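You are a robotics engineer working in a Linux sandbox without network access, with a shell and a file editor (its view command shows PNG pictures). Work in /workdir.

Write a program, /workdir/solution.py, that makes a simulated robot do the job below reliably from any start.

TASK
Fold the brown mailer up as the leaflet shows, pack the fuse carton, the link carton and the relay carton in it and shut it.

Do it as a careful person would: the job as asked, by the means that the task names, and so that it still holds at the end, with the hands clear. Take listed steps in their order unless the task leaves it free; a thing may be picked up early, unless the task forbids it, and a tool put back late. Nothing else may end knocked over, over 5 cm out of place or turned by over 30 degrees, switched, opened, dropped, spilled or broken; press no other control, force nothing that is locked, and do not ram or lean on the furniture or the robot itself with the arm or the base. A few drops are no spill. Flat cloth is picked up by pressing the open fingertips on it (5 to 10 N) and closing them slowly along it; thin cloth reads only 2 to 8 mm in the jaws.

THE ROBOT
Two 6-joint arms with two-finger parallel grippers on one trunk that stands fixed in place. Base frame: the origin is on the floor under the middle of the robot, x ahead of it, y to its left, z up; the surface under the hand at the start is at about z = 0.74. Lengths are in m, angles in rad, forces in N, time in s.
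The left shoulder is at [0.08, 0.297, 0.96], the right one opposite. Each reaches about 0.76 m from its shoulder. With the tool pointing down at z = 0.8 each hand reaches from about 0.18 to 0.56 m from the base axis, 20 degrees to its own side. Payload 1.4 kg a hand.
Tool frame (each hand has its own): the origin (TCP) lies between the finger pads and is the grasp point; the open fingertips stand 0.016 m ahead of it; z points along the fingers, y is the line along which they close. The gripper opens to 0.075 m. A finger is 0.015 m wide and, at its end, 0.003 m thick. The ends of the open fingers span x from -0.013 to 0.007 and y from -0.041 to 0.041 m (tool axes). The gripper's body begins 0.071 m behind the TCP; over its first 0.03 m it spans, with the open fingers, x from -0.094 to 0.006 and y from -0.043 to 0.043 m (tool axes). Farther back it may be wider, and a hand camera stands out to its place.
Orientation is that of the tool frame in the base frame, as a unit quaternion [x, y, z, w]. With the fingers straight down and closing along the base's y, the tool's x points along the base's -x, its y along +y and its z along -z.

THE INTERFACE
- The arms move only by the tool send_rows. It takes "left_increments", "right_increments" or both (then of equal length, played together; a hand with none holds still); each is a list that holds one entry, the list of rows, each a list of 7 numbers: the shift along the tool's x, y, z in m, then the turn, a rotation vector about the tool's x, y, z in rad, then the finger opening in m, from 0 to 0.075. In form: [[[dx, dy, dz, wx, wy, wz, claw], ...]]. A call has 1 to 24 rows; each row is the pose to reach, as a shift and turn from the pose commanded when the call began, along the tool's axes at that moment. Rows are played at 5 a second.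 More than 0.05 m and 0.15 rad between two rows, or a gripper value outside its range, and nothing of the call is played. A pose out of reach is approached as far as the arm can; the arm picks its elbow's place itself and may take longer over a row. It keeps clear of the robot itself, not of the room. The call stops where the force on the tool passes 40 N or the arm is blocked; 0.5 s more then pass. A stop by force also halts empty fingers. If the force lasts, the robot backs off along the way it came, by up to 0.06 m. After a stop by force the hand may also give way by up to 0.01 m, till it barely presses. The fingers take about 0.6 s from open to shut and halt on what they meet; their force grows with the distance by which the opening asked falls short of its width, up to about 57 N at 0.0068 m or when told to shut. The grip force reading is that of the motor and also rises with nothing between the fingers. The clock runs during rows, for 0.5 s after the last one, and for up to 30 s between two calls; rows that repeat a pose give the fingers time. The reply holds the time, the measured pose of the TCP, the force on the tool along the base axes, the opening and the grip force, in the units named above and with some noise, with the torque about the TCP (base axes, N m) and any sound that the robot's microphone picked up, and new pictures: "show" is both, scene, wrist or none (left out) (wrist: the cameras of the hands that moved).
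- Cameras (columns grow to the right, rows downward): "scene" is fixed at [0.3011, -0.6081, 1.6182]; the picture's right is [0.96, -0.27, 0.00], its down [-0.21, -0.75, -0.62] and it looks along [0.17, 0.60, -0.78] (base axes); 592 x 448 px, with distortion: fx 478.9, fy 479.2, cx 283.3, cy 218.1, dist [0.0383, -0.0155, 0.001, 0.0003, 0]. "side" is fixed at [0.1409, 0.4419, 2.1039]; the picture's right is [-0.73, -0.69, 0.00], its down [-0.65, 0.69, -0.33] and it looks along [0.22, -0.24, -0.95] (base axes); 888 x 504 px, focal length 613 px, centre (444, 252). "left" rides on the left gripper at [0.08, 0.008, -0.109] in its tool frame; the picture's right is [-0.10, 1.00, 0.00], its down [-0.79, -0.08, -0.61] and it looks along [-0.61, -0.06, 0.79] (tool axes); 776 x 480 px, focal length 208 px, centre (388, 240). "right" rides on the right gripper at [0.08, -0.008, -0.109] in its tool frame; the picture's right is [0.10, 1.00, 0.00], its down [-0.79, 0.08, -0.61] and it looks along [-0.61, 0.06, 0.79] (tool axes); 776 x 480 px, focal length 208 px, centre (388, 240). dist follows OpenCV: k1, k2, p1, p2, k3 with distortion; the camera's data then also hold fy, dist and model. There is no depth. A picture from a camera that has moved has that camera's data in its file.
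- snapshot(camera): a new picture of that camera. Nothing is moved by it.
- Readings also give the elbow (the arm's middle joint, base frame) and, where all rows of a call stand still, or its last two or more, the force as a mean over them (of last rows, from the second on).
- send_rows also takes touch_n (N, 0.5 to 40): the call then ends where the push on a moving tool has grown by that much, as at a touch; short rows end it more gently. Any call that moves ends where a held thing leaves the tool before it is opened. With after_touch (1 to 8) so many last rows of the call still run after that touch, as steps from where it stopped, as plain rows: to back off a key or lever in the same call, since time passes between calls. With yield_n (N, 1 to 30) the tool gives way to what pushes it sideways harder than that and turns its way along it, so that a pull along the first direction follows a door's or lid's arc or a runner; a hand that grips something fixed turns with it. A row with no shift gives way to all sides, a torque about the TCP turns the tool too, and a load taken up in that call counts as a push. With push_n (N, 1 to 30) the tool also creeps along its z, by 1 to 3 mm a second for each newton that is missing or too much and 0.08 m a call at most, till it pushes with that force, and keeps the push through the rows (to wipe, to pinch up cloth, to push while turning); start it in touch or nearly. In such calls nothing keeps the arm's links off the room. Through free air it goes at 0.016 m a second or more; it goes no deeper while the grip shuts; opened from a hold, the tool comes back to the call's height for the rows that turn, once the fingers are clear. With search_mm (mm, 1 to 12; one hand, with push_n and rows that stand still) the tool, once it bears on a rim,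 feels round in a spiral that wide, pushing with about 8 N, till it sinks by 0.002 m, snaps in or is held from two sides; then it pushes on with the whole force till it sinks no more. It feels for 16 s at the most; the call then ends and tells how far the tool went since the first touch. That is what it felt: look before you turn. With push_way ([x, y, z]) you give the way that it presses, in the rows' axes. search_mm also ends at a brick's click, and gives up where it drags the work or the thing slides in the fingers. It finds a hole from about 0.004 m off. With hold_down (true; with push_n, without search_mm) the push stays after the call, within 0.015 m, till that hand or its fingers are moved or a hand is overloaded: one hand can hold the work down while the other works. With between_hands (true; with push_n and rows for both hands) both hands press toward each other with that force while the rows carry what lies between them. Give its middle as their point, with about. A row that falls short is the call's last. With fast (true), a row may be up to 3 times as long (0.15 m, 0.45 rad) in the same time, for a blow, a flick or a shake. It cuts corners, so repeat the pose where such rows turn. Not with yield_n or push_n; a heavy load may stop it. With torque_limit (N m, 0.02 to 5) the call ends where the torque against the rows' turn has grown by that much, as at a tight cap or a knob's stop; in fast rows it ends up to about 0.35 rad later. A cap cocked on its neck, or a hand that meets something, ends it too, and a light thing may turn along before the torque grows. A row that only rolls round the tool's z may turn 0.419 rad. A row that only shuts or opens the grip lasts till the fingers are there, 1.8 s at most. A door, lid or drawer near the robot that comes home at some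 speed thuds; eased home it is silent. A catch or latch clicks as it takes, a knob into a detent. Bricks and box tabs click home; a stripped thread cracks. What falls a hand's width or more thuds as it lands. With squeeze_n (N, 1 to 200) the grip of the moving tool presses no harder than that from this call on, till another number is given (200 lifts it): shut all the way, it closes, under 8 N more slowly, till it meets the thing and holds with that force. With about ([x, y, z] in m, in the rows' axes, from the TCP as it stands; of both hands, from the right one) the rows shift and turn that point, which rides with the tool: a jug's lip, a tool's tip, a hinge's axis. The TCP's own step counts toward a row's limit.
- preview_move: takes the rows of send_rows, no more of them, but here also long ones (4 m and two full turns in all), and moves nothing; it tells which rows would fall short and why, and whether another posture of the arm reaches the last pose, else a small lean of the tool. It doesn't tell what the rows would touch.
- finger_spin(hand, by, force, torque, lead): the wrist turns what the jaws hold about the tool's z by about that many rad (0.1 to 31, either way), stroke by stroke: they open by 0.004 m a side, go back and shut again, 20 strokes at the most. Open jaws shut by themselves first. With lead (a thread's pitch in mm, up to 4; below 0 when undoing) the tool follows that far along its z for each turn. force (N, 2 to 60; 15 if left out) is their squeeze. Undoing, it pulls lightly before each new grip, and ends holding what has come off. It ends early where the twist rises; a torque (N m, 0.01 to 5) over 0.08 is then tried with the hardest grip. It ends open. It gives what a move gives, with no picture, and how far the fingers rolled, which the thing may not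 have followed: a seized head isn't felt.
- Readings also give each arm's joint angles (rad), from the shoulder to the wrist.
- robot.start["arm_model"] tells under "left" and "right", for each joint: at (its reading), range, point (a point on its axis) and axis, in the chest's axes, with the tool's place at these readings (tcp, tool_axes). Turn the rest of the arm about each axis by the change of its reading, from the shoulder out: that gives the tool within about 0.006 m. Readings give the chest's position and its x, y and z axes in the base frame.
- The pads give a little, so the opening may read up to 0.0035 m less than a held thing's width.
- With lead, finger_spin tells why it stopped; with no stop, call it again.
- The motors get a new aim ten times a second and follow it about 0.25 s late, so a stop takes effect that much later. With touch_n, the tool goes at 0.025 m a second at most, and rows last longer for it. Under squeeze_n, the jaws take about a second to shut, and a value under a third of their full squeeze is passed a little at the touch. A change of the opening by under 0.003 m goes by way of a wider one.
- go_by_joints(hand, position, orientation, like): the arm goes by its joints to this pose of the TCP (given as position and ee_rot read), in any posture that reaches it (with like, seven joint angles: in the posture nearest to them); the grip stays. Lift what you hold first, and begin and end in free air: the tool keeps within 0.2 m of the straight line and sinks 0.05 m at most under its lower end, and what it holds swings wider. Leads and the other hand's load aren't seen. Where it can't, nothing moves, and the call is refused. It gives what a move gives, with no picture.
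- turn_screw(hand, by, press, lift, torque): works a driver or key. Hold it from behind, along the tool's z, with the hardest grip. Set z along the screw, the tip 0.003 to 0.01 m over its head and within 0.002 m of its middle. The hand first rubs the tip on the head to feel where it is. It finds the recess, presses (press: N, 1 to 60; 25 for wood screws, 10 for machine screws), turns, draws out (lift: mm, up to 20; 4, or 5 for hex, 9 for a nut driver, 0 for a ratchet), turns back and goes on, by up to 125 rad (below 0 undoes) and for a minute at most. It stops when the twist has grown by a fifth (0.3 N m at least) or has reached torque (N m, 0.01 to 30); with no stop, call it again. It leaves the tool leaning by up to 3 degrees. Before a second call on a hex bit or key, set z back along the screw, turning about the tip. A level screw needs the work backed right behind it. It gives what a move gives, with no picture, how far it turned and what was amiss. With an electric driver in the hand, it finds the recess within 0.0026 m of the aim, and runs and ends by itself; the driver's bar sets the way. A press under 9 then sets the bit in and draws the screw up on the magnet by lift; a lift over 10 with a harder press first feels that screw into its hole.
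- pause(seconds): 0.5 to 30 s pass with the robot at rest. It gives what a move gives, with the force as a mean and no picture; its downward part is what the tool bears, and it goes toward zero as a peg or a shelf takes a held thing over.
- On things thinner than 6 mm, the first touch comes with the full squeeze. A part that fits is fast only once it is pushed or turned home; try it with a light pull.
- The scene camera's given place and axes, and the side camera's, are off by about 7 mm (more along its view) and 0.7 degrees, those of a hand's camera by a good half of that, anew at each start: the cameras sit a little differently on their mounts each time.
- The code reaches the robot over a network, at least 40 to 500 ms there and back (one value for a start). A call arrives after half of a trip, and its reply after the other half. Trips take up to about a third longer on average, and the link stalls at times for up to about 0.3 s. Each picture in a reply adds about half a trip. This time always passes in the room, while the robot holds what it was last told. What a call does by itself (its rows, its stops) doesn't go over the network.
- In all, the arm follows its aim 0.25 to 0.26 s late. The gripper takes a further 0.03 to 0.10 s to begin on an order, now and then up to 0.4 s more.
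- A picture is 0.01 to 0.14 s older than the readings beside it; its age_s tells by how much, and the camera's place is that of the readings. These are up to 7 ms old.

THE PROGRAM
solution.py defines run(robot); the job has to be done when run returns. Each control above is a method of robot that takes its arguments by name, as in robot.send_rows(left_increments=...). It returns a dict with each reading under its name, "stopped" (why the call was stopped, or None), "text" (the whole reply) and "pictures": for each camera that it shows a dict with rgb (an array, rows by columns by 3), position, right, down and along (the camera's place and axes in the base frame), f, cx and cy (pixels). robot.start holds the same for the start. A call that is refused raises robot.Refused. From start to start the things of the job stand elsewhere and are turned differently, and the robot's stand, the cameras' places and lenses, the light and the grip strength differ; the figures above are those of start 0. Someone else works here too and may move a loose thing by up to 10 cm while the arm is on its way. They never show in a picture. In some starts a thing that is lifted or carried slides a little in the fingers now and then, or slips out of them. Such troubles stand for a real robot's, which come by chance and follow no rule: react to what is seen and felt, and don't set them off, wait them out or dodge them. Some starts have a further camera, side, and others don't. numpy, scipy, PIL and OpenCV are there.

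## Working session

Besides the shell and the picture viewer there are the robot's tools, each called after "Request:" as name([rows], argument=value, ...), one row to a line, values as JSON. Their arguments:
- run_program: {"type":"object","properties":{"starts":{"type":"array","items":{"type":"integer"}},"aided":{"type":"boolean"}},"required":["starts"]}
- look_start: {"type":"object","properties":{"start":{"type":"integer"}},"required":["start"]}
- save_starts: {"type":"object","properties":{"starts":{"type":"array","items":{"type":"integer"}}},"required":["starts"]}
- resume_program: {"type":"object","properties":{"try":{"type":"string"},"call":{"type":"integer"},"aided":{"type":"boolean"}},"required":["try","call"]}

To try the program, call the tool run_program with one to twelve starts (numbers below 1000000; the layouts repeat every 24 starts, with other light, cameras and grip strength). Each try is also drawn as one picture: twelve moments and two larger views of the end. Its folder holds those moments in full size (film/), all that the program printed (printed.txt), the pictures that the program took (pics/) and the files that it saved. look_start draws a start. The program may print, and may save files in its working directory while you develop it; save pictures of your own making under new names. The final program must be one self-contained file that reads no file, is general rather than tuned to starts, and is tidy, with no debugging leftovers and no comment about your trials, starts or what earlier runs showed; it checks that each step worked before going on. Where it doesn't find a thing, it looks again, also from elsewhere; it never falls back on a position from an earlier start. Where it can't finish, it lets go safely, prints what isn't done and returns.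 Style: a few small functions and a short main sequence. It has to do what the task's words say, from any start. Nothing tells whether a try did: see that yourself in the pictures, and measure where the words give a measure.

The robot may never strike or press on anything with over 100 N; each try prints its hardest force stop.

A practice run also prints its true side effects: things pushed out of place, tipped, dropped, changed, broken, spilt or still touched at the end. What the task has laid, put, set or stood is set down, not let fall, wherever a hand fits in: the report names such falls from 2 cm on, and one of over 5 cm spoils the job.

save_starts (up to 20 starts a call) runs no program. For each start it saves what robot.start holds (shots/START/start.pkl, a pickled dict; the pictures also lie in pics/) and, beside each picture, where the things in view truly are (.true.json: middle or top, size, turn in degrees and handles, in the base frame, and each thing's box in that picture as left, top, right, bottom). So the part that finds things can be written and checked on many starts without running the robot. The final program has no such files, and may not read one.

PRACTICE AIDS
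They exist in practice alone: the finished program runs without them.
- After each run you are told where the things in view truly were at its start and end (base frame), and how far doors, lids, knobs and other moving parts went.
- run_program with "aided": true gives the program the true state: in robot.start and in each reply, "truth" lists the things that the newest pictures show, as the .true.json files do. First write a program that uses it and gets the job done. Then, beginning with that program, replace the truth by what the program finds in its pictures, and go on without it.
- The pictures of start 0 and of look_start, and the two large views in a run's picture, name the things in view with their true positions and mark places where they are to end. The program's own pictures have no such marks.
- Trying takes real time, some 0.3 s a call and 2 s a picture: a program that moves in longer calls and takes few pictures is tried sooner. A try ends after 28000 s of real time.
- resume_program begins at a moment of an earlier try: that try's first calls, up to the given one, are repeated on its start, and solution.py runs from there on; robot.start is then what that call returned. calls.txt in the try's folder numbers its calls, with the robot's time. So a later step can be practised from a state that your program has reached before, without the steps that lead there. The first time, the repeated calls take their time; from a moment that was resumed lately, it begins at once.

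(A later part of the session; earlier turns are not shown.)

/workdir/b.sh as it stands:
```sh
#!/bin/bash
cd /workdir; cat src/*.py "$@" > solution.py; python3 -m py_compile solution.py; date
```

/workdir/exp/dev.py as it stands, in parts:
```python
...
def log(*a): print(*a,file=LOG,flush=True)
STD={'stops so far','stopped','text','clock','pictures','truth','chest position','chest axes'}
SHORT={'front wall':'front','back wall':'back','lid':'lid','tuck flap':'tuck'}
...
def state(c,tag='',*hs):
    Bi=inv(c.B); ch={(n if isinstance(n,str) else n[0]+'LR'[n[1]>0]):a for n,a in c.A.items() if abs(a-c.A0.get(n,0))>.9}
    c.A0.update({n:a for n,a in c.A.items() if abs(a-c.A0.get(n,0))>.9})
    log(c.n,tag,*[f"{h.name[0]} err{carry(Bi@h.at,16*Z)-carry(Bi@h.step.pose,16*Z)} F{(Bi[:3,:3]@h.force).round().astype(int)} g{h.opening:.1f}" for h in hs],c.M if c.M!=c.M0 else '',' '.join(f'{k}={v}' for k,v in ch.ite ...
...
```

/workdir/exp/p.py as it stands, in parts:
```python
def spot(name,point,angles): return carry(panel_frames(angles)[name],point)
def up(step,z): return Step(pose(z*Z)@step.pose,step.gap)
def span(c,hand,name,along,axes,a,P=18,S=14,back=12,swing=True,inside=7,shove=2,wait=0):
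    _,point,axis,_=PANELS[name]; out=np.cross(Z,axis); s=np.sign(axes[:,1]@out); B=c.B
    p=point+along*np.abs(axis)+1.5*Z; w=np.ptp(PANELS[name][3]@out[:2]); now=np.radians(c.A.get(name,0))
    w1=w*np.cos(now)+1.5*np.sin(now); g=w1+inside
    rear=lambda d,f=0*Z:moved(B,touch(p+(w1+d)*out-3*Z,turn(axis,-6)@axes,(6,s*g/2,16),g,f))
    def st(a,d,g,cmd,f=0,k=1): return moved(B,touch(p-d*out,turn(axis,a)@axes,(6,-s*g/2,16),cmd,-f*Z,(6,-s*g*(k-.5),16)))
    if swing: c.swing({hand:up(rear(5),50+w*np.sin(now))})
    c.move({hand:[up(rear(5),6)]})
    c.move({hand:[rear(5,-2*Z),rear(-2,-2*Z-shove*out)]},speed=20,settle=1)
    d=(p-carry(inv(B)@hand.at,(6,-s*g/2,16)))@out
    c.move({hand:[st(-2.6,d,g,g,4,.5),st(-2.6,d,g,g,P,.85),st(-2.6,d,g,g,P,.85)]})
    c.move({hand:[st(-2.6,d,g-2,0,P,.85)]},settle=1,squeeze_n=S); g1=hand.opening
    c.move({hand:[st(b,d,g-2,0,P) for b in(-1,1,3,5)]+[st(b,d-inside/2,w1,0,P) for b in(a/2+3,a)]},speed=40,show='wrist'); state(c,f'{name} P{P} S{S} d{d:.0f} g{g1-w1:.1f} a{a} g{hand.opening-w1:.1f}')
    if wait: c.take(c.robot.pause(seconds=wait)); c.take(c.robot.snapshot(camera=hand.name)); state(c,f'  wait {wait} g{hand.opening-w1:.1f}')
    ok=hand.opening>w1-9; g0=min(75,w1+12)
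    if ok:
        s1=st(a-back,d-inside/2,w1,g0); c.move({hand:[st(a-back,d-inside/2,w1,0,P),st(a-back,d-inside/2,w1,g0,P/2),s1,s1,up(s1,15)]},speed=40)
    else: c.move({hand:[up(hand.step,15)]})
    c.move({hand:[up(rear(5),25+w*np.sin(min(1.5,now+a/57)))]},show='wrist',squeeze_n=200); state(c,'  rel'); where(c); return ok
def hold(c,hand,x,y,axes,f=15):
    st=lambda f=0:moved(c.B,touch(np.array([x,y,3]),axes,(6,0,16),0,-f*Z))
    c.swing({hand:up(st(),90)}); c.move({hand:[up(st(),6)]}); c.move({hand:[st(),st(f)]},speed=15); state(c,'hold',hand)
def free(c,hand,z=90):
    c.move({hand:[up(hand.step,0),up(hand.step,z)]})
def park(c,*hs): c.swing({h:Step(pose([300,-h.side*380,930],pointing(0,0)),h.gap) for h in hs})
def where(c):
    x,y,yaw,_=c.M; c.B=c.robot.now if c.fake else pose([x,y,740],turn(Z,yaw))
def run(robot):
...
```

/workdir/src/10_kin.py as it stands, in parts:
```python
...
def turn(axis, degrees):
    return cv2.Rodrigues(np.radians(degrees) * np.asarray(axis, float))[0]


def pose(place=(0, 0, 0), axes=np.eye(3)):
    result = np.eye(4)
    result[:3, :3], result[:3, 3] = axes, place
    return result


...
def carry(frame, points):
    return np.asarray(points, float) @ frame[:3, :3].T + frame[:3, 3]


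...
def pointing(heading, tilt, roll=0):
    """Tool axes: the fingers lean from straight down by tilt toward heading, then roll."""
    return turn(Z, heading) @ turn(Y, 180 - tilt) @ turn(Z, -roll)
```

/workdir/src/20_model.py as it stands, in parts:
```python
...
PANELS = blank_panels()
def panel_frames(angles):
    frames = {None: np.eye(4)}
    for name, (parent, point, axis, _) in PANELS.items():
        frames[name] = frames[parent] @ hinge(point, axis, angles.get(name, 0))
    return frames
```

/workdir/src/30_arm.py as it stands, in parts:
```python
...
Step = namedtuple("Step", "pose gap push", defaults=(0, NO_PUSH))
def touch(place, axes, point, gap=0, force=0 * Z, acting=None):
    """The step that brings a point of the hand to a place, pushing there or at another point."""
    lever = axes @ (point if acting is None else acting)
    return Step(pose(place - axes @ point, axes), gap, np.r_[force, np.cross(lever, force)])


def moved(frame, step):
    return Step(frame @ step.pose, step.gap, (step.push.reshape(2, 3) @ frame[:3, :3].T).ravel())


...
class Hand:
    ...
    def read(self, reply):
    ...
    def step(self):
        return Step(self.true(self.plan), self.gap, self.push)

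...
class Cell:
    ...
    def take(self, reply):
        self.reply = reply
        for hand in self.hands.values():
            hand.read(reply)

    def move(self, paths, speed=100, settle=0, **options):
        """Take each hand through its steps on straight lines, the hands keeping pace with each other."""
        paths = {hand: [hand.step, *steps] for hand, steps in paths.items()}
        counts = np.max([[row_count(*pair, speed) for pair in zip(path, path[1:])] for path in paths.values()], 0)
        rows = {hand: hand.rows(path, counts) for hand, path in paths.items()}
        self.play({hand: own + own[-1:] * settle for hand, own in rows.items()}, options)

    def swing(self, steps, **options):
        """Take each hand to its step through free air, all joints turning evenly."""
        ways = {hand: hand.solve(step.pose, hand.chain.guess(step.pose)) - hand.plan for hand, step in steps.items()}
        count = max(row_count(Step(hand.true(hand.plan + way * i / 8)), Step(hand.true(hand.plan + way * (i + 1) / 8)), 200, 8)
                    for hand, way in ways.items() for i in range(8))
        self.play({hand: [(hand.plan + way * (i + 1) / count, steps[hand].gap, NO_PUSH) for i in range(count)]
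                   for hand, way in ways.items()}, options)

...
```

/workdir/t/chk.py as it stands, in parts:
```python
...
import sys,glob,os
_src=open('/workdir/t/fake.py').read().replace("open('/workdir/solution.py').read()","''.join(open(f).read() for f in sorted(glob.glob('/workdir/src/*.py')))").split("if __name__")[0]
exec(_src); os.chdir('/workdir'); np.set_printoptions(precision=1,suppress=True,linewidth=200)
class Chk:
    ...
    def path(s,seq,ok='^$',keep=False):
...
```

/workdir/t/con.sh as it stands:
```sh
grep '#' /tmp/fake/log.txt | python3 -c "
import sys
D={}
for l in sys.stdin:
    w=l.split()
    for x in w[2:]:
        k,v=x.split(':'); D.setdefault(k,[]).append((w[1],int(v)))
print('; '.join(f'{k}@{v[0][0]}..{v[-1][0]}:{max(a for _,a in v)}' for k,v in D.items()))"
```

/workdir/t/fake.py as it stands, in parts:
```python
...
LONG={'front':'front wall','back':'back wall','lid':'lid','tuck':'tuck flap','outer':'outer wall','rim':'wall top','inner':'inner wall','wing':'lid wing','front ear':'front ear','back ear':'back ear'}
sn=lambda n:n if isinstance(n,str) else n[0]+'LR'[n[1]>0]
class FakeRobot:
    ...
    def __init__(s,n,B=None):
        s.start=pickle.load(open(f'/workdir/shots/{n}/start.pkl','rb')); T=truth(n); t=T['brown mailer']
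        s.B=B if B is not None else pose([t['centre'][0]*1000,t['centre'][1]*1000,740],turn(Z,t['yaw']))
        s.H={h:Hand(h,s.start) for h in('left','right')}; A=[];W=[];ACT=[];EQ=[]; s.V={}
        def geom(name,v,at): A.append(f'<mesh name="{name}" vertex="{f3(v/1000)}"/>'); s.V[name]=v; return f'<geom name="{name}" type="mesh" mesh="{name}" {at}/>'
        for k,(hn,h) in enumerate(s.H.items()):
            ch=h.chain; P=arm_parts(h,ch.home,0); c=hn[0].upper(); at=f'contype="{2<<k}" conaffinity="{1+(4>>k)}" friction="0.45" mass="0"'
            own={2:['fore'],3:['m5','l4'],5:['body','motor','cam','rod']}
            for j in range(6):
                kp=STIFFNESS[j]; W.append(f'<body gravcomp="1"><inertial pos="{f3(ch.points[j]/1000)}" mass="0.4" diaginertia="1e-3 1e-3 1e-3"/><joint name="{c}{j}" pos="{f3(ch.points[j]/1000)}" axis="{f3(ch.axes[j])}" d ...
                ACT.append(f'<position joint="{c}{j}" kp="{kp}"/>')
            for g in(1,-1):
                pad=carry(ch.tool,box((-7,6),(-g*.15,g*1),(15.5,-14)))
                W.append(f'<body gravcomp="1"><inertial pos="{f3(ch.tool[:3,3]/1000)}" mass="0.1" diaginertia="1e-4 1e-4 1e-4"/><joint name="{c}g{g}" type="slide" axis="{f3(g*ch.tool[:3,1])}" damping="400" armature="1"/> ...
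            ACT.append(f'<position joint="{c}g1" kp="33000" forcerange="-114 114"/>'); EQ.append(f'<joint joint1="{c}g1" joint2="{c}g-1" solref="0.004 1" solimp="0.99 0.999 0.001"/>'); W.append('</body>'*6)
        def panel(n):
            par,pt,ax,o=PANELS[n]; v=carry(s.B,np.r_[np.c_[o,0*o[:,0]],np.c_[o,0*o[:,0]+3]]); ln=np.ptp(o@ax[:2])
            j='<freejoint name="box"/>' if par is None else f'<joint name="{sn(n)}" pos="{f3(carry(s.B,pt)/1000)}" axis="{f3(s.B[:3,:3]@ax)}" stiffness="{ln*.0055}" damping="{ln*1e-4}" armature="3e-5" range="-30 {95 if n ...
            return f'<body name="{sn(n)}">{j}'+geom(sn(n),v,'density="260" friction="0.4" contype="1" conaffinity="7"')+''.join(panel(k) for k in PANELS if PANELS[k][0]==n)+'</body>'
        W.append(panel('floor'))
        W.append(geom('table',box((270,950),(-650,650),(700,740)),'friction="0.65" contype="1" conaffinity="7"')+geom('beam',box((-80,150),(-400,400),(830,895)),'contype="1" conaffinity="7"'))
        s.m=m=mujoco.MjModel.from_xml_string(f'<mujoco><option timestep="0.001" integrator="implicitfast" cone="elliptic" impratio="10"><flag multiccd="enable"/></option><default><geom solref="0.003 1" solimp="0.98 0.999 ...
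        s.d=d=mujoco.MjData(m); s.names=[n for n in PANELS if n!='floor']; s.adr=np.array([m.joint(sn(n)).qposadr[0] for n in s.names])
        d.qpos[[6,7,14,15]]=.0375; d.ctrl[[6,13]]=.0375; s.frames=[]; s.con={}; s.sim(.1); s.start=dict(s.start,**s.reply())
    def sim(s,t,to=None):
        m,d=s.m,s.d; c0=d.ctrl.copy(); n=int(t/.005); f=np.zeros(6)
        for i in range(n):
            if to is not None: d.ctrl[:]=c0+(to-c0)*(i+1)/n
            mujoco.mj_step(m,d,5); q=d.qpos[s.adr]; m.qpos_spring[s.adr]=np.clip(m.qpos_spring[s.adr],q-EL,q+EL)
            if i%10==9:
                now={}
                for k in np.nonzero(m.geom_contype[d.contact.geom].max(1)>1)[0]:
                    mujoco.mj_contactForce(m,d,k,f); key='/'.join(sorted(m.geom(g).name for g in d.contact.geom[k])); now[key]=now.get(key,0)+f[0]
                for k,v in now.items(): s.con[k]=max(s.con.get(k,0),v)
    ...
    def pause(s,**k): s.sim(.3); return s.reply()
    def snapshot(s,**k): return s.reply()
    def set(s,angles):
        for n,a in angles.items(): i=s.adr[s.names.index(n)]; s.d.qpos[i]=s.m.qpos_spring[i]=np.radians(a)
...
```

```bash
cd /workdir && tail -2 runs/033_start18/calls.txt && cat >> exp/p.py <<'E'
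def rest_of(q): return max(0,.72*(q-20))
def grip(c,name,along,axes,a,r,g,off=0,M=0,F=0):
    """hand on a panel at angle a; tip r from the crease; off = shift toward the panel's inside face"""
    par,point,axis,_=PANELS[name]; out=np.cross(Z,axis); Rr=turn(axis,a)
    s=touch(point+along*np.abs(axis)+Rr@(r*out+off*Z),turn(axis,a-90)@axes,(0,0,16),g)
    f=-F*Z; s=s._replace(push=np.r_[f,M*axis+np.cross(point+along*np.abs(axis)-s.pose[:3,3],f)])
    return moved(c.B@panel_frames(c.A)[par],s)
def scoop(c,hand,name,along,axes,b=55,g=30):
    _,point,axis,_=PANELS[name]; out=np.cross(Z,axis); w=np.ptp(PANELS[name][3]@out[:2]); a0=c.A[name]; s=np.sign(axes[:,1]@out)
    e=point+along*np.abs(axis)+turn(axis,a0)@(w*out-1.5*Z); d=min(45,(e[2]-6)/np.sin(np.radians(b))); u=turn(axis,b)@out
    st=lambda o,back=0:moved(c.B,touch(e+o*out-(d-back)*u,turn(axis,b-90)@axes,(0,s*g/2,16),g))
    c.swing({hand:up(st(8,d),25)}); c.move({hand:[st(8,d),st(8),st(0),grip(c,name,along,axes,b,w-d,g,g/2-4)]},speed=40)
    c.move({hand:[grip(c,name,along,axes,b,w-d,0)]},settle=3,speed=20,show='wrist'); state(c,f'scoop d{d:.0f}',hand); return w-d
def bend(c,hand,name,along,axes,r,a0,a1,k=15,wait=0):
    M=lambda a:k*(a-rest_of(max(a,c.top.get(name,0))))
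    g=lambda a:grip(c,name,along,axes,a,r,0,0,M(a),2+M(a)/100)
    c.move({hand:[g(a) for a in np.linspace(a0,a1,int((a1-a0)/5)+2)]},settle=1,show='wrist'); state(c,f'bend {a1}',hand)
    if wait: c.take(c.robot.pause(seconds=wait))
    c.top[name]=c.A[name]; a2=max(55,rest_of(c.top[name])+5)
    c.move({hand:[g(a) for a in np.linspace(a1,a2,int((a1-a2)/6)+2)]})
    c.move({hand:[grip(c,name,along,axes,a2,r,36,-5)]*3+[up(grip(c,name,along,axes,a2,62,36,-5),15)]},speed=60,show='wrist'); state(c,'  rel'); where(c)
def again(c,hand,name,along,axes,r=14):
    a=max(55,c.A[name]); off=-40*np.radians(a-c.A[name])
    c.move({hand:[grip(c,name,along,axes,a,70,36,off),grip(c,name,along,axes,a,r,36,off/2)]},speed=50); c.move({hand:[grip(c,name,along,axes,a,r,0)]},settle=3); return r,a
def sync(c,**A):
    if c.fake: c.robot.set({(k if k[-1] not in'LR' else (k[:-1].replace('_',' '),1 if k[-1]=='R' else -1)):v for k,v in A.items()})
    for cam in('scene','left','right'): c.take(c.robot.snapshot(camera=cam))
    where(c); c.top={}; state(c,'sync')
E
sed -i "s/'stops so far',/'stops so far','taken',/" exp/dev.py
python3 - <<'E'
s=open('/workdir/t/fake.py').read()
s=s.replace("m.qpos_spring[s.adr]=np.clip(m.qpos_spring[s.adr],q-EL,q+EL)","m.qpos_spring[s.adr]=np.clip(m.qpos_spring[s.adr],.72*(q-EL),.72*(q+EL))").replace("ln*.0055","ln*.0045")
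open('/workdir/t/fake.py','w').write(s)
E
cat > exp/e.py <<'E'
def go(c,L,R):
    sync(c,front=21.6,innerR=35.6); A=('front',45,pointing(180,35))
    r=scoop(c,R,*A); bend(c,R,*A,r,55,95)
    for a,w in((112,0),(133,0),(133,25)):
        bend(c,R,*A,*again(c,R,*A),a,wait=w)
E
./b.sh exp/dev.py exp/p.py exp/e.py && python3 t/fake.py 18 && cat /tmp/fake/log.txt | grep -v '#'; sh t/con.sh
```

```text
58 158.8 s send_rows
59 160.7 s send_rows
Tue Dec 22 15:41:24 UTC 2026
dry run ok
3 sync (409, -43, -93, 0) front=21.6 innerR=35.6
6 scoop d21 r err[-2.3  9.7  8.9] F[0 1 2] g3.1 (421, -41, -93, 5) front=46.9 back=4.6
7 bend 95 r err[-0.3  1.8  0.6] F[0 0 9] g3.1 (411, -42, -93, 0) front=94.3 back=0.1
9   rel (410, -43, -93, 0) front=48.2
12 bend 112 r err[-0.6  2.5  1.3] F[ 0  1 11] g3.1 (412, -42, -93, 0) front=111.4
14   rel (412, -43, -93, 0) front=48.2
17 bend 133 r err[-0.8  3.8  1.3] F[ 0  1 13] g3.1 (415, -42, -92, 0) front=131.9 front earR=-4.7 front earL=-4.7
19   rel (419, -43, -92, 0) front=48.2 front earR=-0.1 front earL=-0.1
22 bend 133 r err[-1.9  8.5  1.5] F[ 1  4 14] g3.1 (426, -41, -91, 0) front=130.8 front earR=-3.5 front earL=-3.5
25   rel (425, -43, -91, 0) front=48.2 front earR=-0.1 front earL=-0.1
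Rp+1/front@5..25:71; Rf+1/front@5..25:8; Rf-1/front@6..25:18; Rp-1/front@6..25:68; Rf+1/table@10..21:40; RF+1/front@17..23:2
```

```bash
cd /workdir && sed -i 's/.72\*(q-EL),.72\*(q+EL))/.72*(q-EL),np.maximum(q*1.4,q*.72)+EL)/' t/fake.py && sed -i 's/a2,r,36,-5)\]\*3+\[up(grip(c,name,along,axes,a2,62,36,-5),15)/a2,r+4,22,-2)]*3+[up(grip(c,name,along,axes,a2,66,22,-2),8)/; s/a,70,36,off),grip(c,name,along,axes,a,r,36,off\/2)/a,70,22,off),grip(c,name,along,axes,a,r+3,22,off\/2)/' exp/p.py && ./b.sh exp/dev.py exp/p.py exp/e.py && python3 t/fake.py 18 && cat /tmp/fake/log.txt | grep -v '#' | tail -3; sh t/con.sh
```

```text
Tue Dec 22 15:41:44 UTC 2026
dry run ok
19   rel  front=81.6 front earR=-0.0 front earL=-0.0
22 bend 133 r err[-0.3  1.4  1.2] F[ 0 -1 12] g3.1 (413, -43, -93, 0) front=132.5 front earR=-5.4 front earL=-5.4
25   rel  front=81.7 front earR=-0.0 front earL=-0.0
Rp+1/front@5..25:71; Rf+1/front@5..24:8; Rf-1/front@6..7:18; Rp-1/front@6..25:67; RF+1/front@17..24:5
```

Request:
resume_program(try="033_start18", call=59, aided=true)

```text
start 18: the program ran to its end; ended at 243 s after 25 calls; force stops 0; side effects: none; picture: runs/034_start18/film.png
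truly, at the start (base frame, m): brown mailer middle [0.409, -0.043, 0.741], turned -93.0 degrees; fuse carton middle [0.433, 0.261, 0.754], turned -68.0 degrees; brown mailer inside top [0.413, -0.043, 0.743], turned -93.0 degrees; link carton middle [0.328, -0.363, 0.752], turned -79.0 degrees; relay carton middle [0.325, 0.262, 0.755], turned -172.0 degrees; brown mailer right front ear middle [0.313, -0.165, 0.741], turned to -0.0 degrees (shut 90.0, open 0.0); brown mailer front wall middle [0.319, -0.038, 0.741], turned to 0.0 degrees (shut 90.0, open 0.0); brown mailer right outer wall middle [0.402, -0.178, 0.741], turned to -0.0 degrees (shut 90.0, open 0.0); brown mailer right wall top middle [0.4, -0.213, 0.741], turned to 0.0 degrees (shut 90.0, open 0.0); brown mailer right inner wall middle [0.398, -0.247, 0.741], turned to 0.0 degrees (shut 90.0, open 0.0); brown mailer right back ear middle [0.491, -0.174, 0.741], turned to 0.0 degrees (shut 90.0, open 0.0); brown mailer back wall middle [0.499, -0.048, 0.741], turned to -0.0 degrees (shut 90.0, open 0.0); brown mailer left front ear middle [0.326, 0.087, 0.741], turned to -0.0 degrees (shut 90.0, open 0.0); brown mailer left outer wall middle [0.416, 0.092, 0.741], turned to -0.0 degrees (shut 90.0, open 0.0); brown mailer left wall top middle [0.418, 0.126, 0.741], turned to 0.0 degrees (shut 90.0, open 0.0); brown mailer left back ear middle [0.504, 0.078, 0.741], turned to 0.0 degrees (shut 90.0, open 0.0)
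truly, at the end (base frame, m): brown mailer middle [0.435, -0.043, 0.742], turned -96.0 degrees; fuse carton middle [0.433, 0.261, 0.754], turned -68.0 degrees; brown mailer inside top [0.439, -0.044, 0.743], turned -96.0 degrees; link carton middle [0.328, -0.363, 0.752], turned -79.0 degrees; relay carton middle [0.325, 0.262, 0.755], turned -172.0 degrees; brown mailer front wall middle [0.37, -0.037, 0.772], turned to 79.1 degrees (shut 90.0, open 0.0); brown mailer right front ear middle [0.358, -0.163, 0.771], turned to -0.0 degrees (shut 90.0, open 0.0); brown mailer right outer wall middle [0.422, -0.178, 0.742], turned to 0.0 degrees (shut 90.0, open 0.0); brown mailer right wall top middle [0.418, -0.213, 0.742], turned to -0.2 degrees (shut 90.0, open 0.0); brown mailer right inner wall middle [0.416, -0.241, 0.759], turned to 35.4 degrees (shut 90.0, open 0.0); brown mailer back wall middle [0.525, -0.052, 0.741], turned to 0.1 degrees (shut 90.0, open 0.0); brown mailer right back ear middle [0.511, -0.178, 0.742], turned to 0.6 degrees (shut 90.0, open 0.0); brown mailer left front ear middle [0.383, 0.088, 0.771], turned to -0.0 degrees (shut 90.0, open 0.0); brown mailer left outer wall middle [0.448, 0.091, 0.742], turned to 0.0 degrees (shut 90.0, open 0.0); brown mailer left wall top middle [0.451, 0.126, 0.742], turned to -0.0 degrees (shut 90.0, open 0.0); brown mailer left back ear middle [0.536, 0.073, 0.742], turned to 0.1 degrees (shut 90.0, open 0.0)
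truly, parts that move: brown mailer right front ear turns from 90 (shut) to 0 (open) degrees: -0 at the start, -0.1 to -0 on the way, -0 at the end; brown mailer front wall turns from 90 (shut) to 0 (open) degrees: 0 at the start, 0 to 133.8 on the way, 79.1 at the end; brown mailer right outer wall turns from 90 (shut) to 0 (open) degrees: -0 at the start, -0.1 to 0.6 on the way, 0 at the end; brown mailer right wall top turns from 90 (shut) to 0 (open) degrees: 0 at the start, -1.5 to 2.8 on the way, -0.2 at the end; brown mailer right inner wall turns from 90 (shut) to 0 (open) degrees: 0 at the start, 0 to 64.8 on the way, 35.4 at the end; brown mailer right back ear turns from 90 (shut) to 0 (open) degrees: 0 at the start, 0 to 0.7 on the way, 0.6 at the end; brown mailer back wall turns from 90 (shut) to 0 (open) degrees: -0 at the start, -0.1 to 1.5 on the way, 0.1 at the end; brown mailer left front ear turns from 90 (shut) to 0 (open) degrees: -0 at the start, -0 to -0 on the way, -0 at the end
```

```bash
cd /workdir && cat $(ls -d runs/* | tail -1)/log.txt
```

```text
3 sync (408, -45, -93.0, 0) front=21.6 innerR=35.6
6 scoop d21 r err[-3.   7.5  8.4] F[1 0 4] g2.3 (431, -45, -93.0, 0) front=48.2
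7 bend 95 r err[-4.4 10.1  7.7] F[ 5 -1 25] g2.5 (439, -42, -94.0, 0) front=80.4
9   rel (430, -43, -94.0, 0) front=39.8
12 bend 112 r err[-1.3  6.8  4.2] F[ 3  3 16] g1.9 (438, -41, -95.0, 0) front=110.3
14   rel  front=56.6
17 bend 133 r err[-2.5 -1.7  1.9] F[ 1 -1  9] g2.0 (435, -39, -96.0, 0) front=133.8
19   rel (440, -42, -95.0, 0) front=69.7
22 bend 133 r err[-1.9  0.1  1.8] F[-1  5  9] g1.9 (438, -42, -96.0, 0) front=133.1
25   rel (435, -43, -96.0, 0) front=79.1
```

```bash
cd /workdir && tail -1 runs/034_start18/calls.txt
cat > exp/e.py <<'E'
def go(c,L,R):
    sync(c,front=79,innerR=35.6); A=('front',45,pointing(180,38))
    for a,w in((132,30),(132,90)):
        bend(c,R,*A,*again(c,R,*A),a,wait=w,k=12)
    free(c,R,50)
    A=(('inner',1),0,pointing(90,25)); r=scoop(c,R,*A); bend(c,R,*A,r,55,100,k=7)
    for a,w in((130,0),(150,0),(150,30)):
        bend(c,R,*A,*again(c,R,*A),a,wait=w,k=7)
    for i in range(4): c.take(c.robot.pause(seconds=30))
    sync(c)
E
sed -i 's/    if wait: c.take(c.robot.pause(seconds=wait))$/    for i in range(0,wait,30): c.take(c.robot.pause(seconds=min(30,wait-i)))/; s/def rest_of(q): return max(0,.72\*(q-20))/def rest_of(q): return max(0,min(.72*(q-20),.56*q))/' exp/p.py;  sed -i 's/,.72\*(q-EL),np.maximum(q\*1.4,q\*.72)+EL)/,np.minimum(.72*(q-EL),.6*q),np.maximum(q*1.8,q*.72)+EL)/' t/fake.py
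./b.sh exp/dev.py exp/p.py exp/e.py && python3 t/fake.py 18 435 -43 -96 && cat /tmp/fake/log.txt | grep -v '#' | tail -3; sh t/con.sh
```

```text
84 242.5 s send_rows
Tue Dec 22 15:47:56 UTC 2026
dry run ok
22 bend 100 r err[ 3.3 -1.3  0.2] F[0 0 5] g3.0 (433, -48, -96, 0) outerR=0.3 rimR=48.2 innerR=65.2
24   rel (434, -30, -97, 0) rimR=39.2 innerR=39.6
TROUBLE the right hand cannot reach [ 411. -173.  755.] [ 0.3 -0.9 -0.3]
Rp+1/front@5..17:66; Rp-1/front@5..17:71; Rf+1/front@6..16:15; RF+1/front@6..16:2; Rcam/innerR@6..16:1; Rf-1/innerR@20..26:29; Rp+1/innerR@21..26:83; Rp-1/innerR@21..26:87; Rf+1/innerR@21..23:29
```

```bash
cd /workdir && cat > exp/e.py <<'E'
def go(c,L,R):
    sync(c,front=79,innerR=35.6); A=('front',45,pointing(180,38))
    for a,w in((132,30),(132,90)):
        bend(c,R,*A,*again(c,R,*A),a,wait=w,k=12)
    free(c,R,50)
    A=(('inner',1),10,pointing(90,10)); r=scoop(c,R,*A); A=(('rim',1),*A[1:]); r+=5
    g=lambda a,gap=0,r=r,k=1:grip(c,*A,a,r,gap,-6.8*np.sin(np.radians(a/2)),k*2.5*a,k*(2+a/40))
    a0=55
    for a,w in((100,0),(135,0),(135,30)):
        c.move({R:[g(b) for b in np.linspace(a0,a,12)]},settle=1,show='wrist'); state(c,a,R)
        if w: c.take(c.robot.pause(seconds=30))
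        a0=max(55,a*.5); c.move({R:[g(b) for b in np.linspace(a,a0,10)]+[g(a0,30,k=0)]*3},show='wrist'); state(c,'rel',R)
        c.move({R:[g(a0,k=0)]},settle=3)
    c.move({R:[g(a0,30,k=0)]*3+[g(a0,30,80,k=0)]})
    for i in range(4): c.take(c.robot.pause(seconds=30))
    sync(c)
E
./b.sh exp/dev.py exp/p.py exp/e.py && python3 t/fake.py 18 435 -43 -96 && cat /tmp/fake/log.txt | grep -v '#' | tail -3; sh t/con.sh
```

```text
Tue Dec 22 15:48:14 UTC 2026
dry run ok
28 135 r err[-0.4 -1.2 -2.9] F[1 0 3] g3.0 (430, -38, -97, 0) outerR=1.6 rimR=65.9 innerR=67.6
30 rel r err[ 0.  -0.1 -0.1] F[0 0 0] g30.0 (428, -50, -97, 0) outerR=-0.1 rimR=34.0 innerR=35.5
39 sync (428, -43, -97, 0) 
Rp+1/front@5..17:66; Rp-1/front@5..17:71; Rf+1/front@6..16:15; RF+1/front@6..16:2; Rcam/innerR@6..16:1; Rf-1/innerR@20..31:26; Rp+1/innerR@21..31:99; Rp-1/innerR@21..31:107; Rf+1/innerR@22..30:36
```

Request:
resume_program(try="034_start18", call=84, aided=true)

```text
start 18: the program ran to its end; ended at 593 s after 39 calls; force stops 0; side effects: none; picture: runs/035_start18/film.png
truly, at the start (base frame, m): brown mailer middle [0.409, -0.043, 0.741], turned -93.0 degrees; fuse carton middle [0.433, 0.261, 0.754], turned -68.0 degrees; brown mailer inside top [0.413, -0.043, 0.743], turned -93.0 degrees; link carton middle [0.328, -0.363, 0.752], turned -79.0 degrees; relay carton middle [0.325, 0.262, 0.755], turned -172.0 degrees; brown mailer right front ear middle [0.313, -0.165, 0.741], turned to -0.0 degrees (shut 90.0, open 0.0); brown mailer front wall middle [0.319, -0.038, 0.741], turned to 0.0 degrees (shut 90.0, open 0.0); brown mailer right outer wall middle [0.402, -0.178, 0.741], turned to -0.0 degrees (shut 90.0, open 0.0); brown mailer right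 wall top middle [0.4, -0.213, 0.741], turned to 0.0 degrees (shut 90.0, open 0.0); brown mailer right inner wall middle [0.398, -0.247, 0.741], turned to 0.0 degrees (shut 90.0, open 0.0); brown mailer right back ear middle [0.491, -0.174, 0.741], turned to 0.0 degrees (shut 90.0, open 0.0); brown mailer back wall middle [0.499, -0.048, 0.741], turned to -0.0 degrees (shut 90.0, open 0.0); brown mailer left front ear middle [0.326, 0.087, 0.741], turned to -0.0 degrees (shut 90.0, open 0.0); brown mailer left outer wall middle [0.416, 0.092, 0.741], turned to -0.0 degrees (shut 90.0, open 0.0); brown mailer left wall top middle [0.418, 0.126, 0.741], turned to 0.0 degrees (shut 90.0, open 0.0); brown mailer left back ear middle [0.504, 0.078, 0.741], turned to 0.0 degrees (shut 90.0, open 0.0)
truly, at the end (base frame, m): brown mailer middle [0.425, -0.039, 0.742], turned -100.0 degrees; fuse carton middle [0.433, 0.261, 0.754], turned -68.0 degrees; brown mailer inside top [0.429, -0.04, 0.743], turned -100.0 degrees; link carton middle [0.328, -0.363, 0.752], turned -79.0 degrees; relay carton middle [0.325, 0.262, 0.755], turned -172.0 degrees; brown mailer right inner wall middle [0.393, -0.221, 0.77], turned to 69.2 degrees (shut 90.0, open 0.0); brown mailer right wall top middle [0.396, -0.206, 0.742], turned to -1.3 degrees (shut 90.0, open 0.0); brown mailer right outer wall middle [0.402, -0.172, 0.742], turned to 0.1 degrees (shut 90.0, open 0.0); brown mailer right front ear middle [0.339, -0.152, 0.771], turned to -0.1 degrees (shut 90.0, open 0.0); brown mailer right back ear middle [0.491, -0.179, 0.742], turned to 0.5 degrees (shut 90.0, open 0.0); brown mailer right lid wing middle [0.582, -0.184, 0.742], turned to 0.5 degrees (shut 90.0, open 0.0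); brown mailer front wall middle [0.361, -0.028, 0.772], turned to 78.8 degrees (shut 90.0, open 0.0); brown mailer back wall middle [0.514, -0.055, 0.741], turned to 0.0 degrees (shut 90.0, open 0.0); brown mailer lid middle [0.602, -0.07, 0.742], turned to 0.1 degrees (shut 90.0, open 0.0); brown mailer left inner wall middle [0.461, 0.162, 0.742], turned to 0.1 degrees (shut 90.0, open 0.0); brown mailer left front ear middle [0.383, 0.097, 0.771], turned to 0.0 degrees (shut 90.0, open 0.0)
truly, parts that move: brown mailer right front ear turns from 90 (shut) to 0 (open) degrees: -0 at the start, -0.1 to -0 on the way, -0.1 at the end; brown mailer front wall turns from 90 (shut) to 0 (open) degrees: 0 at the start, 0 to 133.8 on the way, 78.8 at the end; brown mailer right outer wall turns from 90 (shut) to 0 (open) degrees: -0 at the start, -0 to 2.2 on the way, 0.1 at the end; brown mailer right wall top turns from 90 (shut) to 0 (open) degrees: 0 at the start, -1.4 to 10.5 on the way, -1.3 at the end; brown mailer right inner wall turns from 90 (shut) to 0 (open) degrees: 0 at the start, 0 to 126.7 on the way, 69.2 at the end; brown mailer right back ear turns from 90 (shut) to 0 (open) degrees: 0 at the start, 0 to 0.7 on the way, 0.5 at the end; brown mailer back wall turns from 90 (shut) to 0 (open) degrees: -0 at the start, -0.4 to 1.5 on the way, 0 at the end; brown mailer left front ear turns from 90 (shut) to 0 (open) degrees: -0 at the start, -0 to -0 on the way, 0 at the end
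```

```bash
cd /workdir && cat $(ls -d runs/* | tail -1)/log.txt
```

```text
3 sync (435, -43, -96.0, 0) front=79.1 innerR=35.4
6 bend 132 r err[-2.  -0.2  2.8] F[-1  0  9] g2.3 (432, -43, -98.0, 0) front=132.9
9   rel (431, -43, -98.0, 0) front=79.1
12 bend 132 r err[-0.5 -0.7  2.8] F[ 3 -2  8] g2.1 (428, -43, -99.0, 0) front=133.0
17   rel (427, -43, -100.0, 0) front=79.1
21 scoop d36 r err[-2.5  1.3  3.1] F[0 1 0] g1.8 (428, -38, -100.0, 0) outerR=1.8 rimR=6.5 innerR=49.7
22 100 r err[0.5 0.4 1. ] F[ 2 -2  0] g1.8 (427, -43, -100.0, 0) rimR=10.5 innerR=89.1
23 rel r err[0.5 1.1 1.3] F[ 0  4 -2] g29.9 (428, -44, -100.0, 0) outerR=0.8 rimR=1.3 innerR=45.4
25 135 r err[-2.9 -0.7 -2.2] F[ 3 -2  3] g1.8 (430, -39, -101.0, 0) rimR=9.9 innerR=124.5
26 rel r err[-0.7  1.3  2.7] F[ 1 -2  0] g30.1 (427, -44, -100.0, 0) rimR=0.2 innerR=65.3
28 135 r err[-1.8 -1.6 -1.3] F[ 3 -2  2] g2.1 (427, -41, -100.0, 0) rimR=7.7 innerR=126.6
30 rel r err[-0.1  0.2  3. ] F[ 0 -2  1] g30.1 (425, -40, -100.0, 0) rimR=-0.8 innerR=71.4
39 sync (425, -39, -100.0, 0) innerR=69.2
```

```bash
cd /workdir
python3 - <<'E'
s=open('/workdir/t/fake.py').read()
s=s.replace("ln*.0045","ln*.007").replace("ln*1e-4","ln*5e-5")
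s=s.replace("            if i%10==9:","            m.jnt_stiffness[s.jid]=np.minimum(m.jnt_stiffness[s.jid],s.k0*np.interp(np.degrees(np.abs(q)),[11,16],[1,.16]))\n            if i%10==9:")
s=s.replace("        d.qpos[[6,7,14,15]]","        s.jid=[m.joint(sn(n)).id for n in s.names]; s.k0=m.jnt_stiffness[s.jid].copy()\n        d.qpos[[6,7,14,15]]")
s=s.replace('range="-30 {95 if n[0] in("rim","inner") else 175}"','range="-60 178"').replace(".6*q)",".58*q)")
open('/workdir/t/fake.py','w').write(s)
s=open('/workdir/exp/p.py').read()
s=s.replace("inside=7,shove=2,wait=0):","inside=7,shove=2,wait=0,w=None,margin=5):").replace("+1.5*Z; w=np.ptp(PANELS[name][3]@out[:2]); now","+1.5*Z; w=w or np.ptp(PANELS[name][3]@out[:2]); now").replace("rear(5","rear(margin")
s+='''def lead(c,name,point,angles,axes,tool=(0,0,16),gap=0,off=0*Z,f=0*Z):
    return moved(c.B,touch(spot(name,point,{**c.A,**angles})+off,axes,tool,gap,f))
def wait(c,t): c.take(c.robot.pause(seconds=t))
'''
open('/workdir/exp/p.py','w').write(s)
E
cat > exp/e.py <<'E'
def go(c,L,R):
    c.top={}; park(c,L)
    span(c,R,'back',112,pointing(180,22),45,18,14,w=60,margin=4,back=20)
    free(c,R,30); c.move({R:[Step(pose(c.B[:3,:3]@[70,0,0])@R.step.pose,0)]})
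    hold(c,L,-20,0,pointing(50,42),14)
    ax=pointing(180,52); g=lambda a,**k:lead(c,('wing',1),(125,185,-np.interp(a,[20,90],[22,4])),{'back':a},ax,**k); a0=c.A['back']
    c.swing({R:g(a0,off=np.array([60,0,40]))}); c.move({R:[g(a0,off=40*X),g(a0)]})
    for a in(60,90,118):
        c.move({R:[g(b) for b in np.linspace(a0,a,5)]},speed=60,show='wrist'); state(c,a,R); a0=a
    c.move({L:[up(L.step,0),Step(pose(c.B[:3,:3]@[-30,-30,15])@L.step.pose),Step(pose(c.B[:3,:3]@[-170,-30,40])@L.step.pose)]})
    for a in(135,150):
        c.move({R:[g(b) for b in np.linspace(a0,a,5)]},speed=60,show='scene'); state(c,a,R); a0=a
    wait(c,15)
    c.move({R:[g(b) for b in np.linspace(150,78,9)]+[g(78,off=60*X)]},speed=60,show='scene'); state(c,'rel')
E
./b.sh exp/dev.py exp/p.py exp/e.py && python3 t/fake.py 18 && cat /tmp/fake/log.txt | grep -v '#' ; sh t/con.sh
```

```text
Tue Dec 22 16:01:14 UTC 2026
dry run ok
7 back P18 S14 d7 g5.7 a45 g-3.0 (408, -43, -93, 0) back=47.2 back earR=2.2
9   rel (408, -42, -93, 8) back=8.6 lid=-1.0 back earR=-0.1
14 hold l err[-6.  -7.  -8.7] F[ 0  0 10] g-4.0 (407, -42, -93, 0) 
TROUBLE the right hand cannot reach [ 587. -251.  767.] [-0.   0.8 -0.6]Traceback (most recent call last):
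  File "<string>", line 7, in <module>
    k,v=x.split(':'); D.setdefault(k,[]).append((w[1],int(v)))
    ^^^
ValueError: not enough values to unpack (expected 2, got 1)
```

```bash
cd /workdir && sed -i "s/c.B=c.robot.now if c.fake else pose(\[x,y,740\],turn(Z,yaw))/c.B=pose([x,y,740],turn(Z,yaw))/" exp/p.py && sed -i "s/^sn=lambda n:n if isinstance(n,str) else n\[0\]+/sn=lambda n:n if isinstance(n,str) else n[0].replace(' ','_')+/" t/fake.py && cat >> t/chk.py <<'E'
def spot(name,point,angles): return carry(panel_frames(angles)[name],point)
def best(fn,*grids,n=6):
    r=sorted(((*fn(*p),p) for p in itertools.product(*grids)),key=lambda x:-x[0])
    for x in r[:n]: print(x[2],x[0],x[1])
    return r
E
cat > t/s3.py <<'E'
exec(open('/workdir/t/chk.py').read())
C=Chk(405)
def f(h,t,r):
    ax=pointing(h,t,r)
    return C.path([({1:touch(spot(('wing',1),(125,180,-np.interp(a,[20,90],[18,4])),{'back':a}),ax,(0,0,16))},{'back':a}) for a in(14,50,90,120,152)],ok='R[fp].1/(wing|table)')
best(f,range(120,190,10),(45,55,65,75),range(-180,180,30),n=14)
E
python3 t/s3.py
```

```text
(170, 55, -90) 15.3 J34 RF+1/wingR:15 RF-1/wingR:20
(170, 55, -60) 15.3 J35 RF+1/wingR:15 RF-1/wingR:18 Rcam/table:19
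(160, 55, -90) 15.1 J35 RF+1/wingR:15 RF-1/wingR:17
(160, 55, -60) 15.1 J34 RF+1/wingR:15 RF-1/wingR:18 Rcam/table:19
(160, 55, 60) 14.8 J10 RF-1/wingR:15 RF+1/wingR:15
(120, 45, -90) 13.9 J15 RF-1/wingR:14 RF+1/wingR:14
(120, 45, -60) 13.9 J19 RF-1/wingR:14 RF+1/wingR:14
(120, 45, -30) 13.9 J22 RF-1/wingR:14 RF+1/wingR:14
(150, 55, -90) 13.9 J26 RF+1/wingR:14 RF-1/wingR:14
(150, 55, -60) 13.9 J26 RF+1/wingR:14 RF-1/wingR:15 Rcam/innerR:16
(150, 55, 60) 13.9 J12 RF+1/wingR:14 RF-1/wingR:14
(120, 45, 0) 13.7 J23 RF+1/tuck:14 RF-1/wingR:14 RF+1/wingR:14
(120, 55, -60) 13.7 J11 RF-1/wingR:14 RF+1/wingR:14 Rcam/outerR:16
(150, 45, -90) 13.7 J31 RF+1/wingR:14 RF-1/wingR:14
```

```bash
cd /workdir && sed -i 's/ax=pointing(180,52)/ax=pointing(168,60,-90)/; s/(125,185,-np.interp(a,\[20,90\],\[22,4\]))/(125,185,-np.interp(a,[20,90],[20,7]))/; s/pointing(50,42),14)/pointing(50,42),14); c.take(c.robot.snapshot(camera="scene")); state(c)/' exp/e.py; ./b.sh exp/dev.py exp/p.py exp/e.py && python3 t/fake.py 18 && cat /tmp/fake/log.txt | grep -v '#' ; sh t/con.sh
```

```text
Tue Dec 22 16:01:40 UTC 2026
dry run ok
7 back P18 S14 d7 g5.7 a45 g-3.0 (408, -43, -93, 0) back=47.2 back earR=2.2
9   rel (408, -42, -93, 8) back=8.6 lid=-1.0 back earR=-0.1
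14 hold l err[-0.  -0.1  0.7] F[-1 -1 17] g-4.0 (407, -42, -93, 0) 
15   
18 60 r err[ 6.1  1.9 -7.4] F[ 4  1 -2] g-4.2 (410, -41, -92, 0) back=56.9 lid=2.4 wingR=5.7
19 90 r err[ 2.3  2.5 -2.6] F[ 1  2 -1] g-3.9 (410, -40, -91, 0) back=92.0
20 118 r err[-0.  -0.2 -0.2] F[0 1 0] g-4.0  back=46.2 lid=-0.8 wingR=24.5
22 135 r err[-0.2 -0.2  0.1] F[0 0 0] g-4.0  
23 150 r err[-0.2 -0.2  0.1] F[0 0 1] g-4.0  
25 rel  
Rf-1/table@4..6:16; Rp-1/back_earR@4..8:16; Rf+1/outerR@5..8:39; Rf-1/back_earR@6..8:6; Rf+1/back_earR@7..8:47; Lf+1/floor@14..21:13; Lf-1/floor@14..21:12; Rf+1/table@17..18:31; Rf+1/wingR@17..20:6; Rf-1/wingR@19..20:3; Lbody/lid@20..20:2
```

```bash
cd /workdir && cp exp/e.py exp/e_back.py && cat > exp/e.py <<'E'
def go(c,L,R):
    c.top={}; park(c,L)
    span(c,R,'back',112,pointing(180,22),52,18,14,w=60,margin=4,back=24,wait=5)
    free(c,R,30); c.move({R:[Step(pose(c.B[:3,:3]@[70,0,0])@R.step.pose,0)]})
    hold(c,L,-20,0,pointing(50,42),14); c.take(c.robot.snapshot(camera="scene")); state(c)
E
./b.sh exp/dev.py exp/p.py exp/e.py && python3 t/fake.py 18 && cat /tmp/fake/log.txt | grep -v '#' ; sh t/con.sh
```

```text
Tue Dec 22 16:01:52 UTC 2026
dry run ok
7 back P18 S14 d7 g5.7 a52 g-5.1 (407, -43, -93, 0) back=53.8 back earR=-5.7
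9   wait 5 g-5.3  
11   rel (406, -43, -93, 0) back=13.4 lid=-1.0 back earR=-0.1
16 hold l err[-0.  -0.1  0.7] F[-1 -1 17] g-4.0  
17   
Rf-1/table@4..6:16; Rp-1/back_earR@4..10:15; Rf+1/outerR@5..10:44; Rf-1/back_earR@6..10:9; Rf+1/back_earR@7..10:44; Lf+1/floor@16..16:9; Lf-1/floor@16..16:8
```

Request:
run_program(starts=[18], aided=true)

```text
start 18: the program ran to its end; ended at 35 s after 17 calls; force stops 0; side effects: mailer is still touched; picture: runs/036_start18/film.png
truly, at the start (base frame, m): brown mailer middle [0.409, -0.043, 0.741], turned -93.0 degrees; fuse carton middle [0.433, 0.261, 0.754], turned -68.0 degrees; brown mailer inside top [0.413, -0.043, 0.743], turned -93.0 degrees; link carton middle [0.328, -0.363, 0.752], turned -79.0 degrees; relay carton middle [0.325, 0.262, 0.755], turned -172.0 degrees; brown mailer right front ear middle [0.313, -0.165, 0.741], turned to -0.0 degrees (shut 90.0, open 0.0); brown mailer front wall middle [0.319, -0.038, 0.741], turned to 0.0 degrees (shut 90.0, open 0.0); brown mailer right outer wall middle [0.402, -0.178, 0.741], turned to -0.0 degrees (shut 90.0, open 0.0); brown mailer right wall top middle [0.4, -0.213, 0.741], turned to 0.0 degrees (shut 90.0, open 0.0); brown mailer right inner wall middle [0.398, -0.247, 0.741], turned to 0.0 degrees (shut 90.0, open 0.0); brown mailer right back ear middle [0.491, -0.174, 0.741], turned to 0.0 degrees (shut 90.0, open 0.0); brown mailer back wall middle [0.499, -0.048, 0.741], turned to -0.0 degrees (shut 90.0, open 0.0); brown mailer left front ear middle [0.326, 0.087, 0.741], turned to -0.0 degrees (shut 90.0, open 0.0); brown mailer left outer wall middle [0.416, 0.092, 0.741], turned to -0.0 degrees (shut 90.0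, open 0.0); brown mailer left wall top middle [0.418, 0.126, 0.741], turned to 0.0 degrees (shut 90.0, open 0.0); brown mailer left back ear middle [0.504, 0.078, 0.741], turned to 0.0 degrees (shut 90.0, open 0.0)
truly, at the end (base frame, m): brown mailer middle [0.408, -0.043, 0.741], turned -93.0 degrees; fuse carton middle [0.433, 0.261, 0.754], turned -68.0 degrees; brown mailer inside top [0.412, -0.043, 0.743], turned -93.0 degrees; link carton middle [0.328, -0.363, 0.752], turned -79.0 degrees; relay carton middle [0.325, 0.262, 0.755], turned -172.0 degrees; brown mailer front wall middle [0.318, -0.038, 0.741], turned to 0.0 degrees (shut 90.0, open 0.0); brown mailer back wall middle [0.499, -0.048, 0.744], turned to 5.4 degrees (shut 90.0, open 0.0); brown mailer left outer wall middle [0.416, 0.092, 0.742], turned to 0.0 degrees (shut 90.0, open 0.0); brown mailer right back ear middle [0.49, -0.174, 0.744], turned to -0.0 degrees (shut 90.0, open 0.0); brown mailer left front ear middle [0.326, 0.088, 0.741], turned to 0.0 degrees (shut 90.0, open 0.0); brown mailer left back ear middle [0.504, 0.078, 0.744], turned to -0.0 degrees (shut 90.0, open 0.0); brown mailer left wall top middle [0.417, 0.126, 0.742], turned to -0.0 degrees (shut 90.0, open 0.0); brown mailer right wall top middle [0.399, -0.213, 0.742], turned to 0.0 degrees (shut 90.0, open 0.0); brown mailer right inner wall middle [0.397, -0.247, 0.742], turned to -0.0 degrees (shut 90.0, open 0.0); brown mailer right lid wing middle [0.581, -0.168, 0.751], turned to -0.0 degrees (shut 90.0, open 0.0); brown mailer right outer wall middle [0.401, -0.178, 0.742], turned to 0.0 degrees (shut 90.0, open 0.0)
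truly, parts that move: brown mailer right front ear turns from 90 (shut) to 0 (open) degrees: -0 at the start, -0 to 0.9 on the way, 0.9 at the end; brown mailer front wall turns from 90 (shut) to 0 (open) degrees: 0 at the start, 0 to 0 on the way, 0 at the end; brown mailer right outer wall turns from 90 (shut) to 0 (open) degrees: -0 at the start, -0 to -0 on the way, 0 at the end; brown mailer right wall top turns from 90 (shut) to 0 (open) degrees: 0 at the start, 0 to 0 on the way, 0 at the end; brown mailer right inner wall turns from 90 (shut) to 0 (open) degrees: 0 at the start, 0 to 0 on the way, -0 at the end; brown mailer right back ear turns from 90 (shut) to 0 (open) degrees: 0 at the start, 0 to 0 on the way, -0 at the end; brown mailer back wall turns from 90 (shut) to 0 (open) degrees: -0 at the start, -0 to 6.1 on the way, 5.4 at the end; brown mailer left front ear turns from 90 (shut) to 0 (open) degrees: -0 at the start, -0 to -0 on the way, 0 at the end
```

```bash
cd /workdir && cat $(ls -d runs/* | tail -1)/log.txt
```

```text
7 back P18 S14 d6 g3.3 a52 g-24.8 (408, -43, -93.0, 0) back=6.1 lid=-1.5
9   wait 5 g-60.0  
11   rel (408, -43, -93.0, 5) 
16 hold l err[-2.6 -2.2 -3.6] F[-6 -7 23] g0.1 (408, -43, -93.0, 0) 
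17   
```

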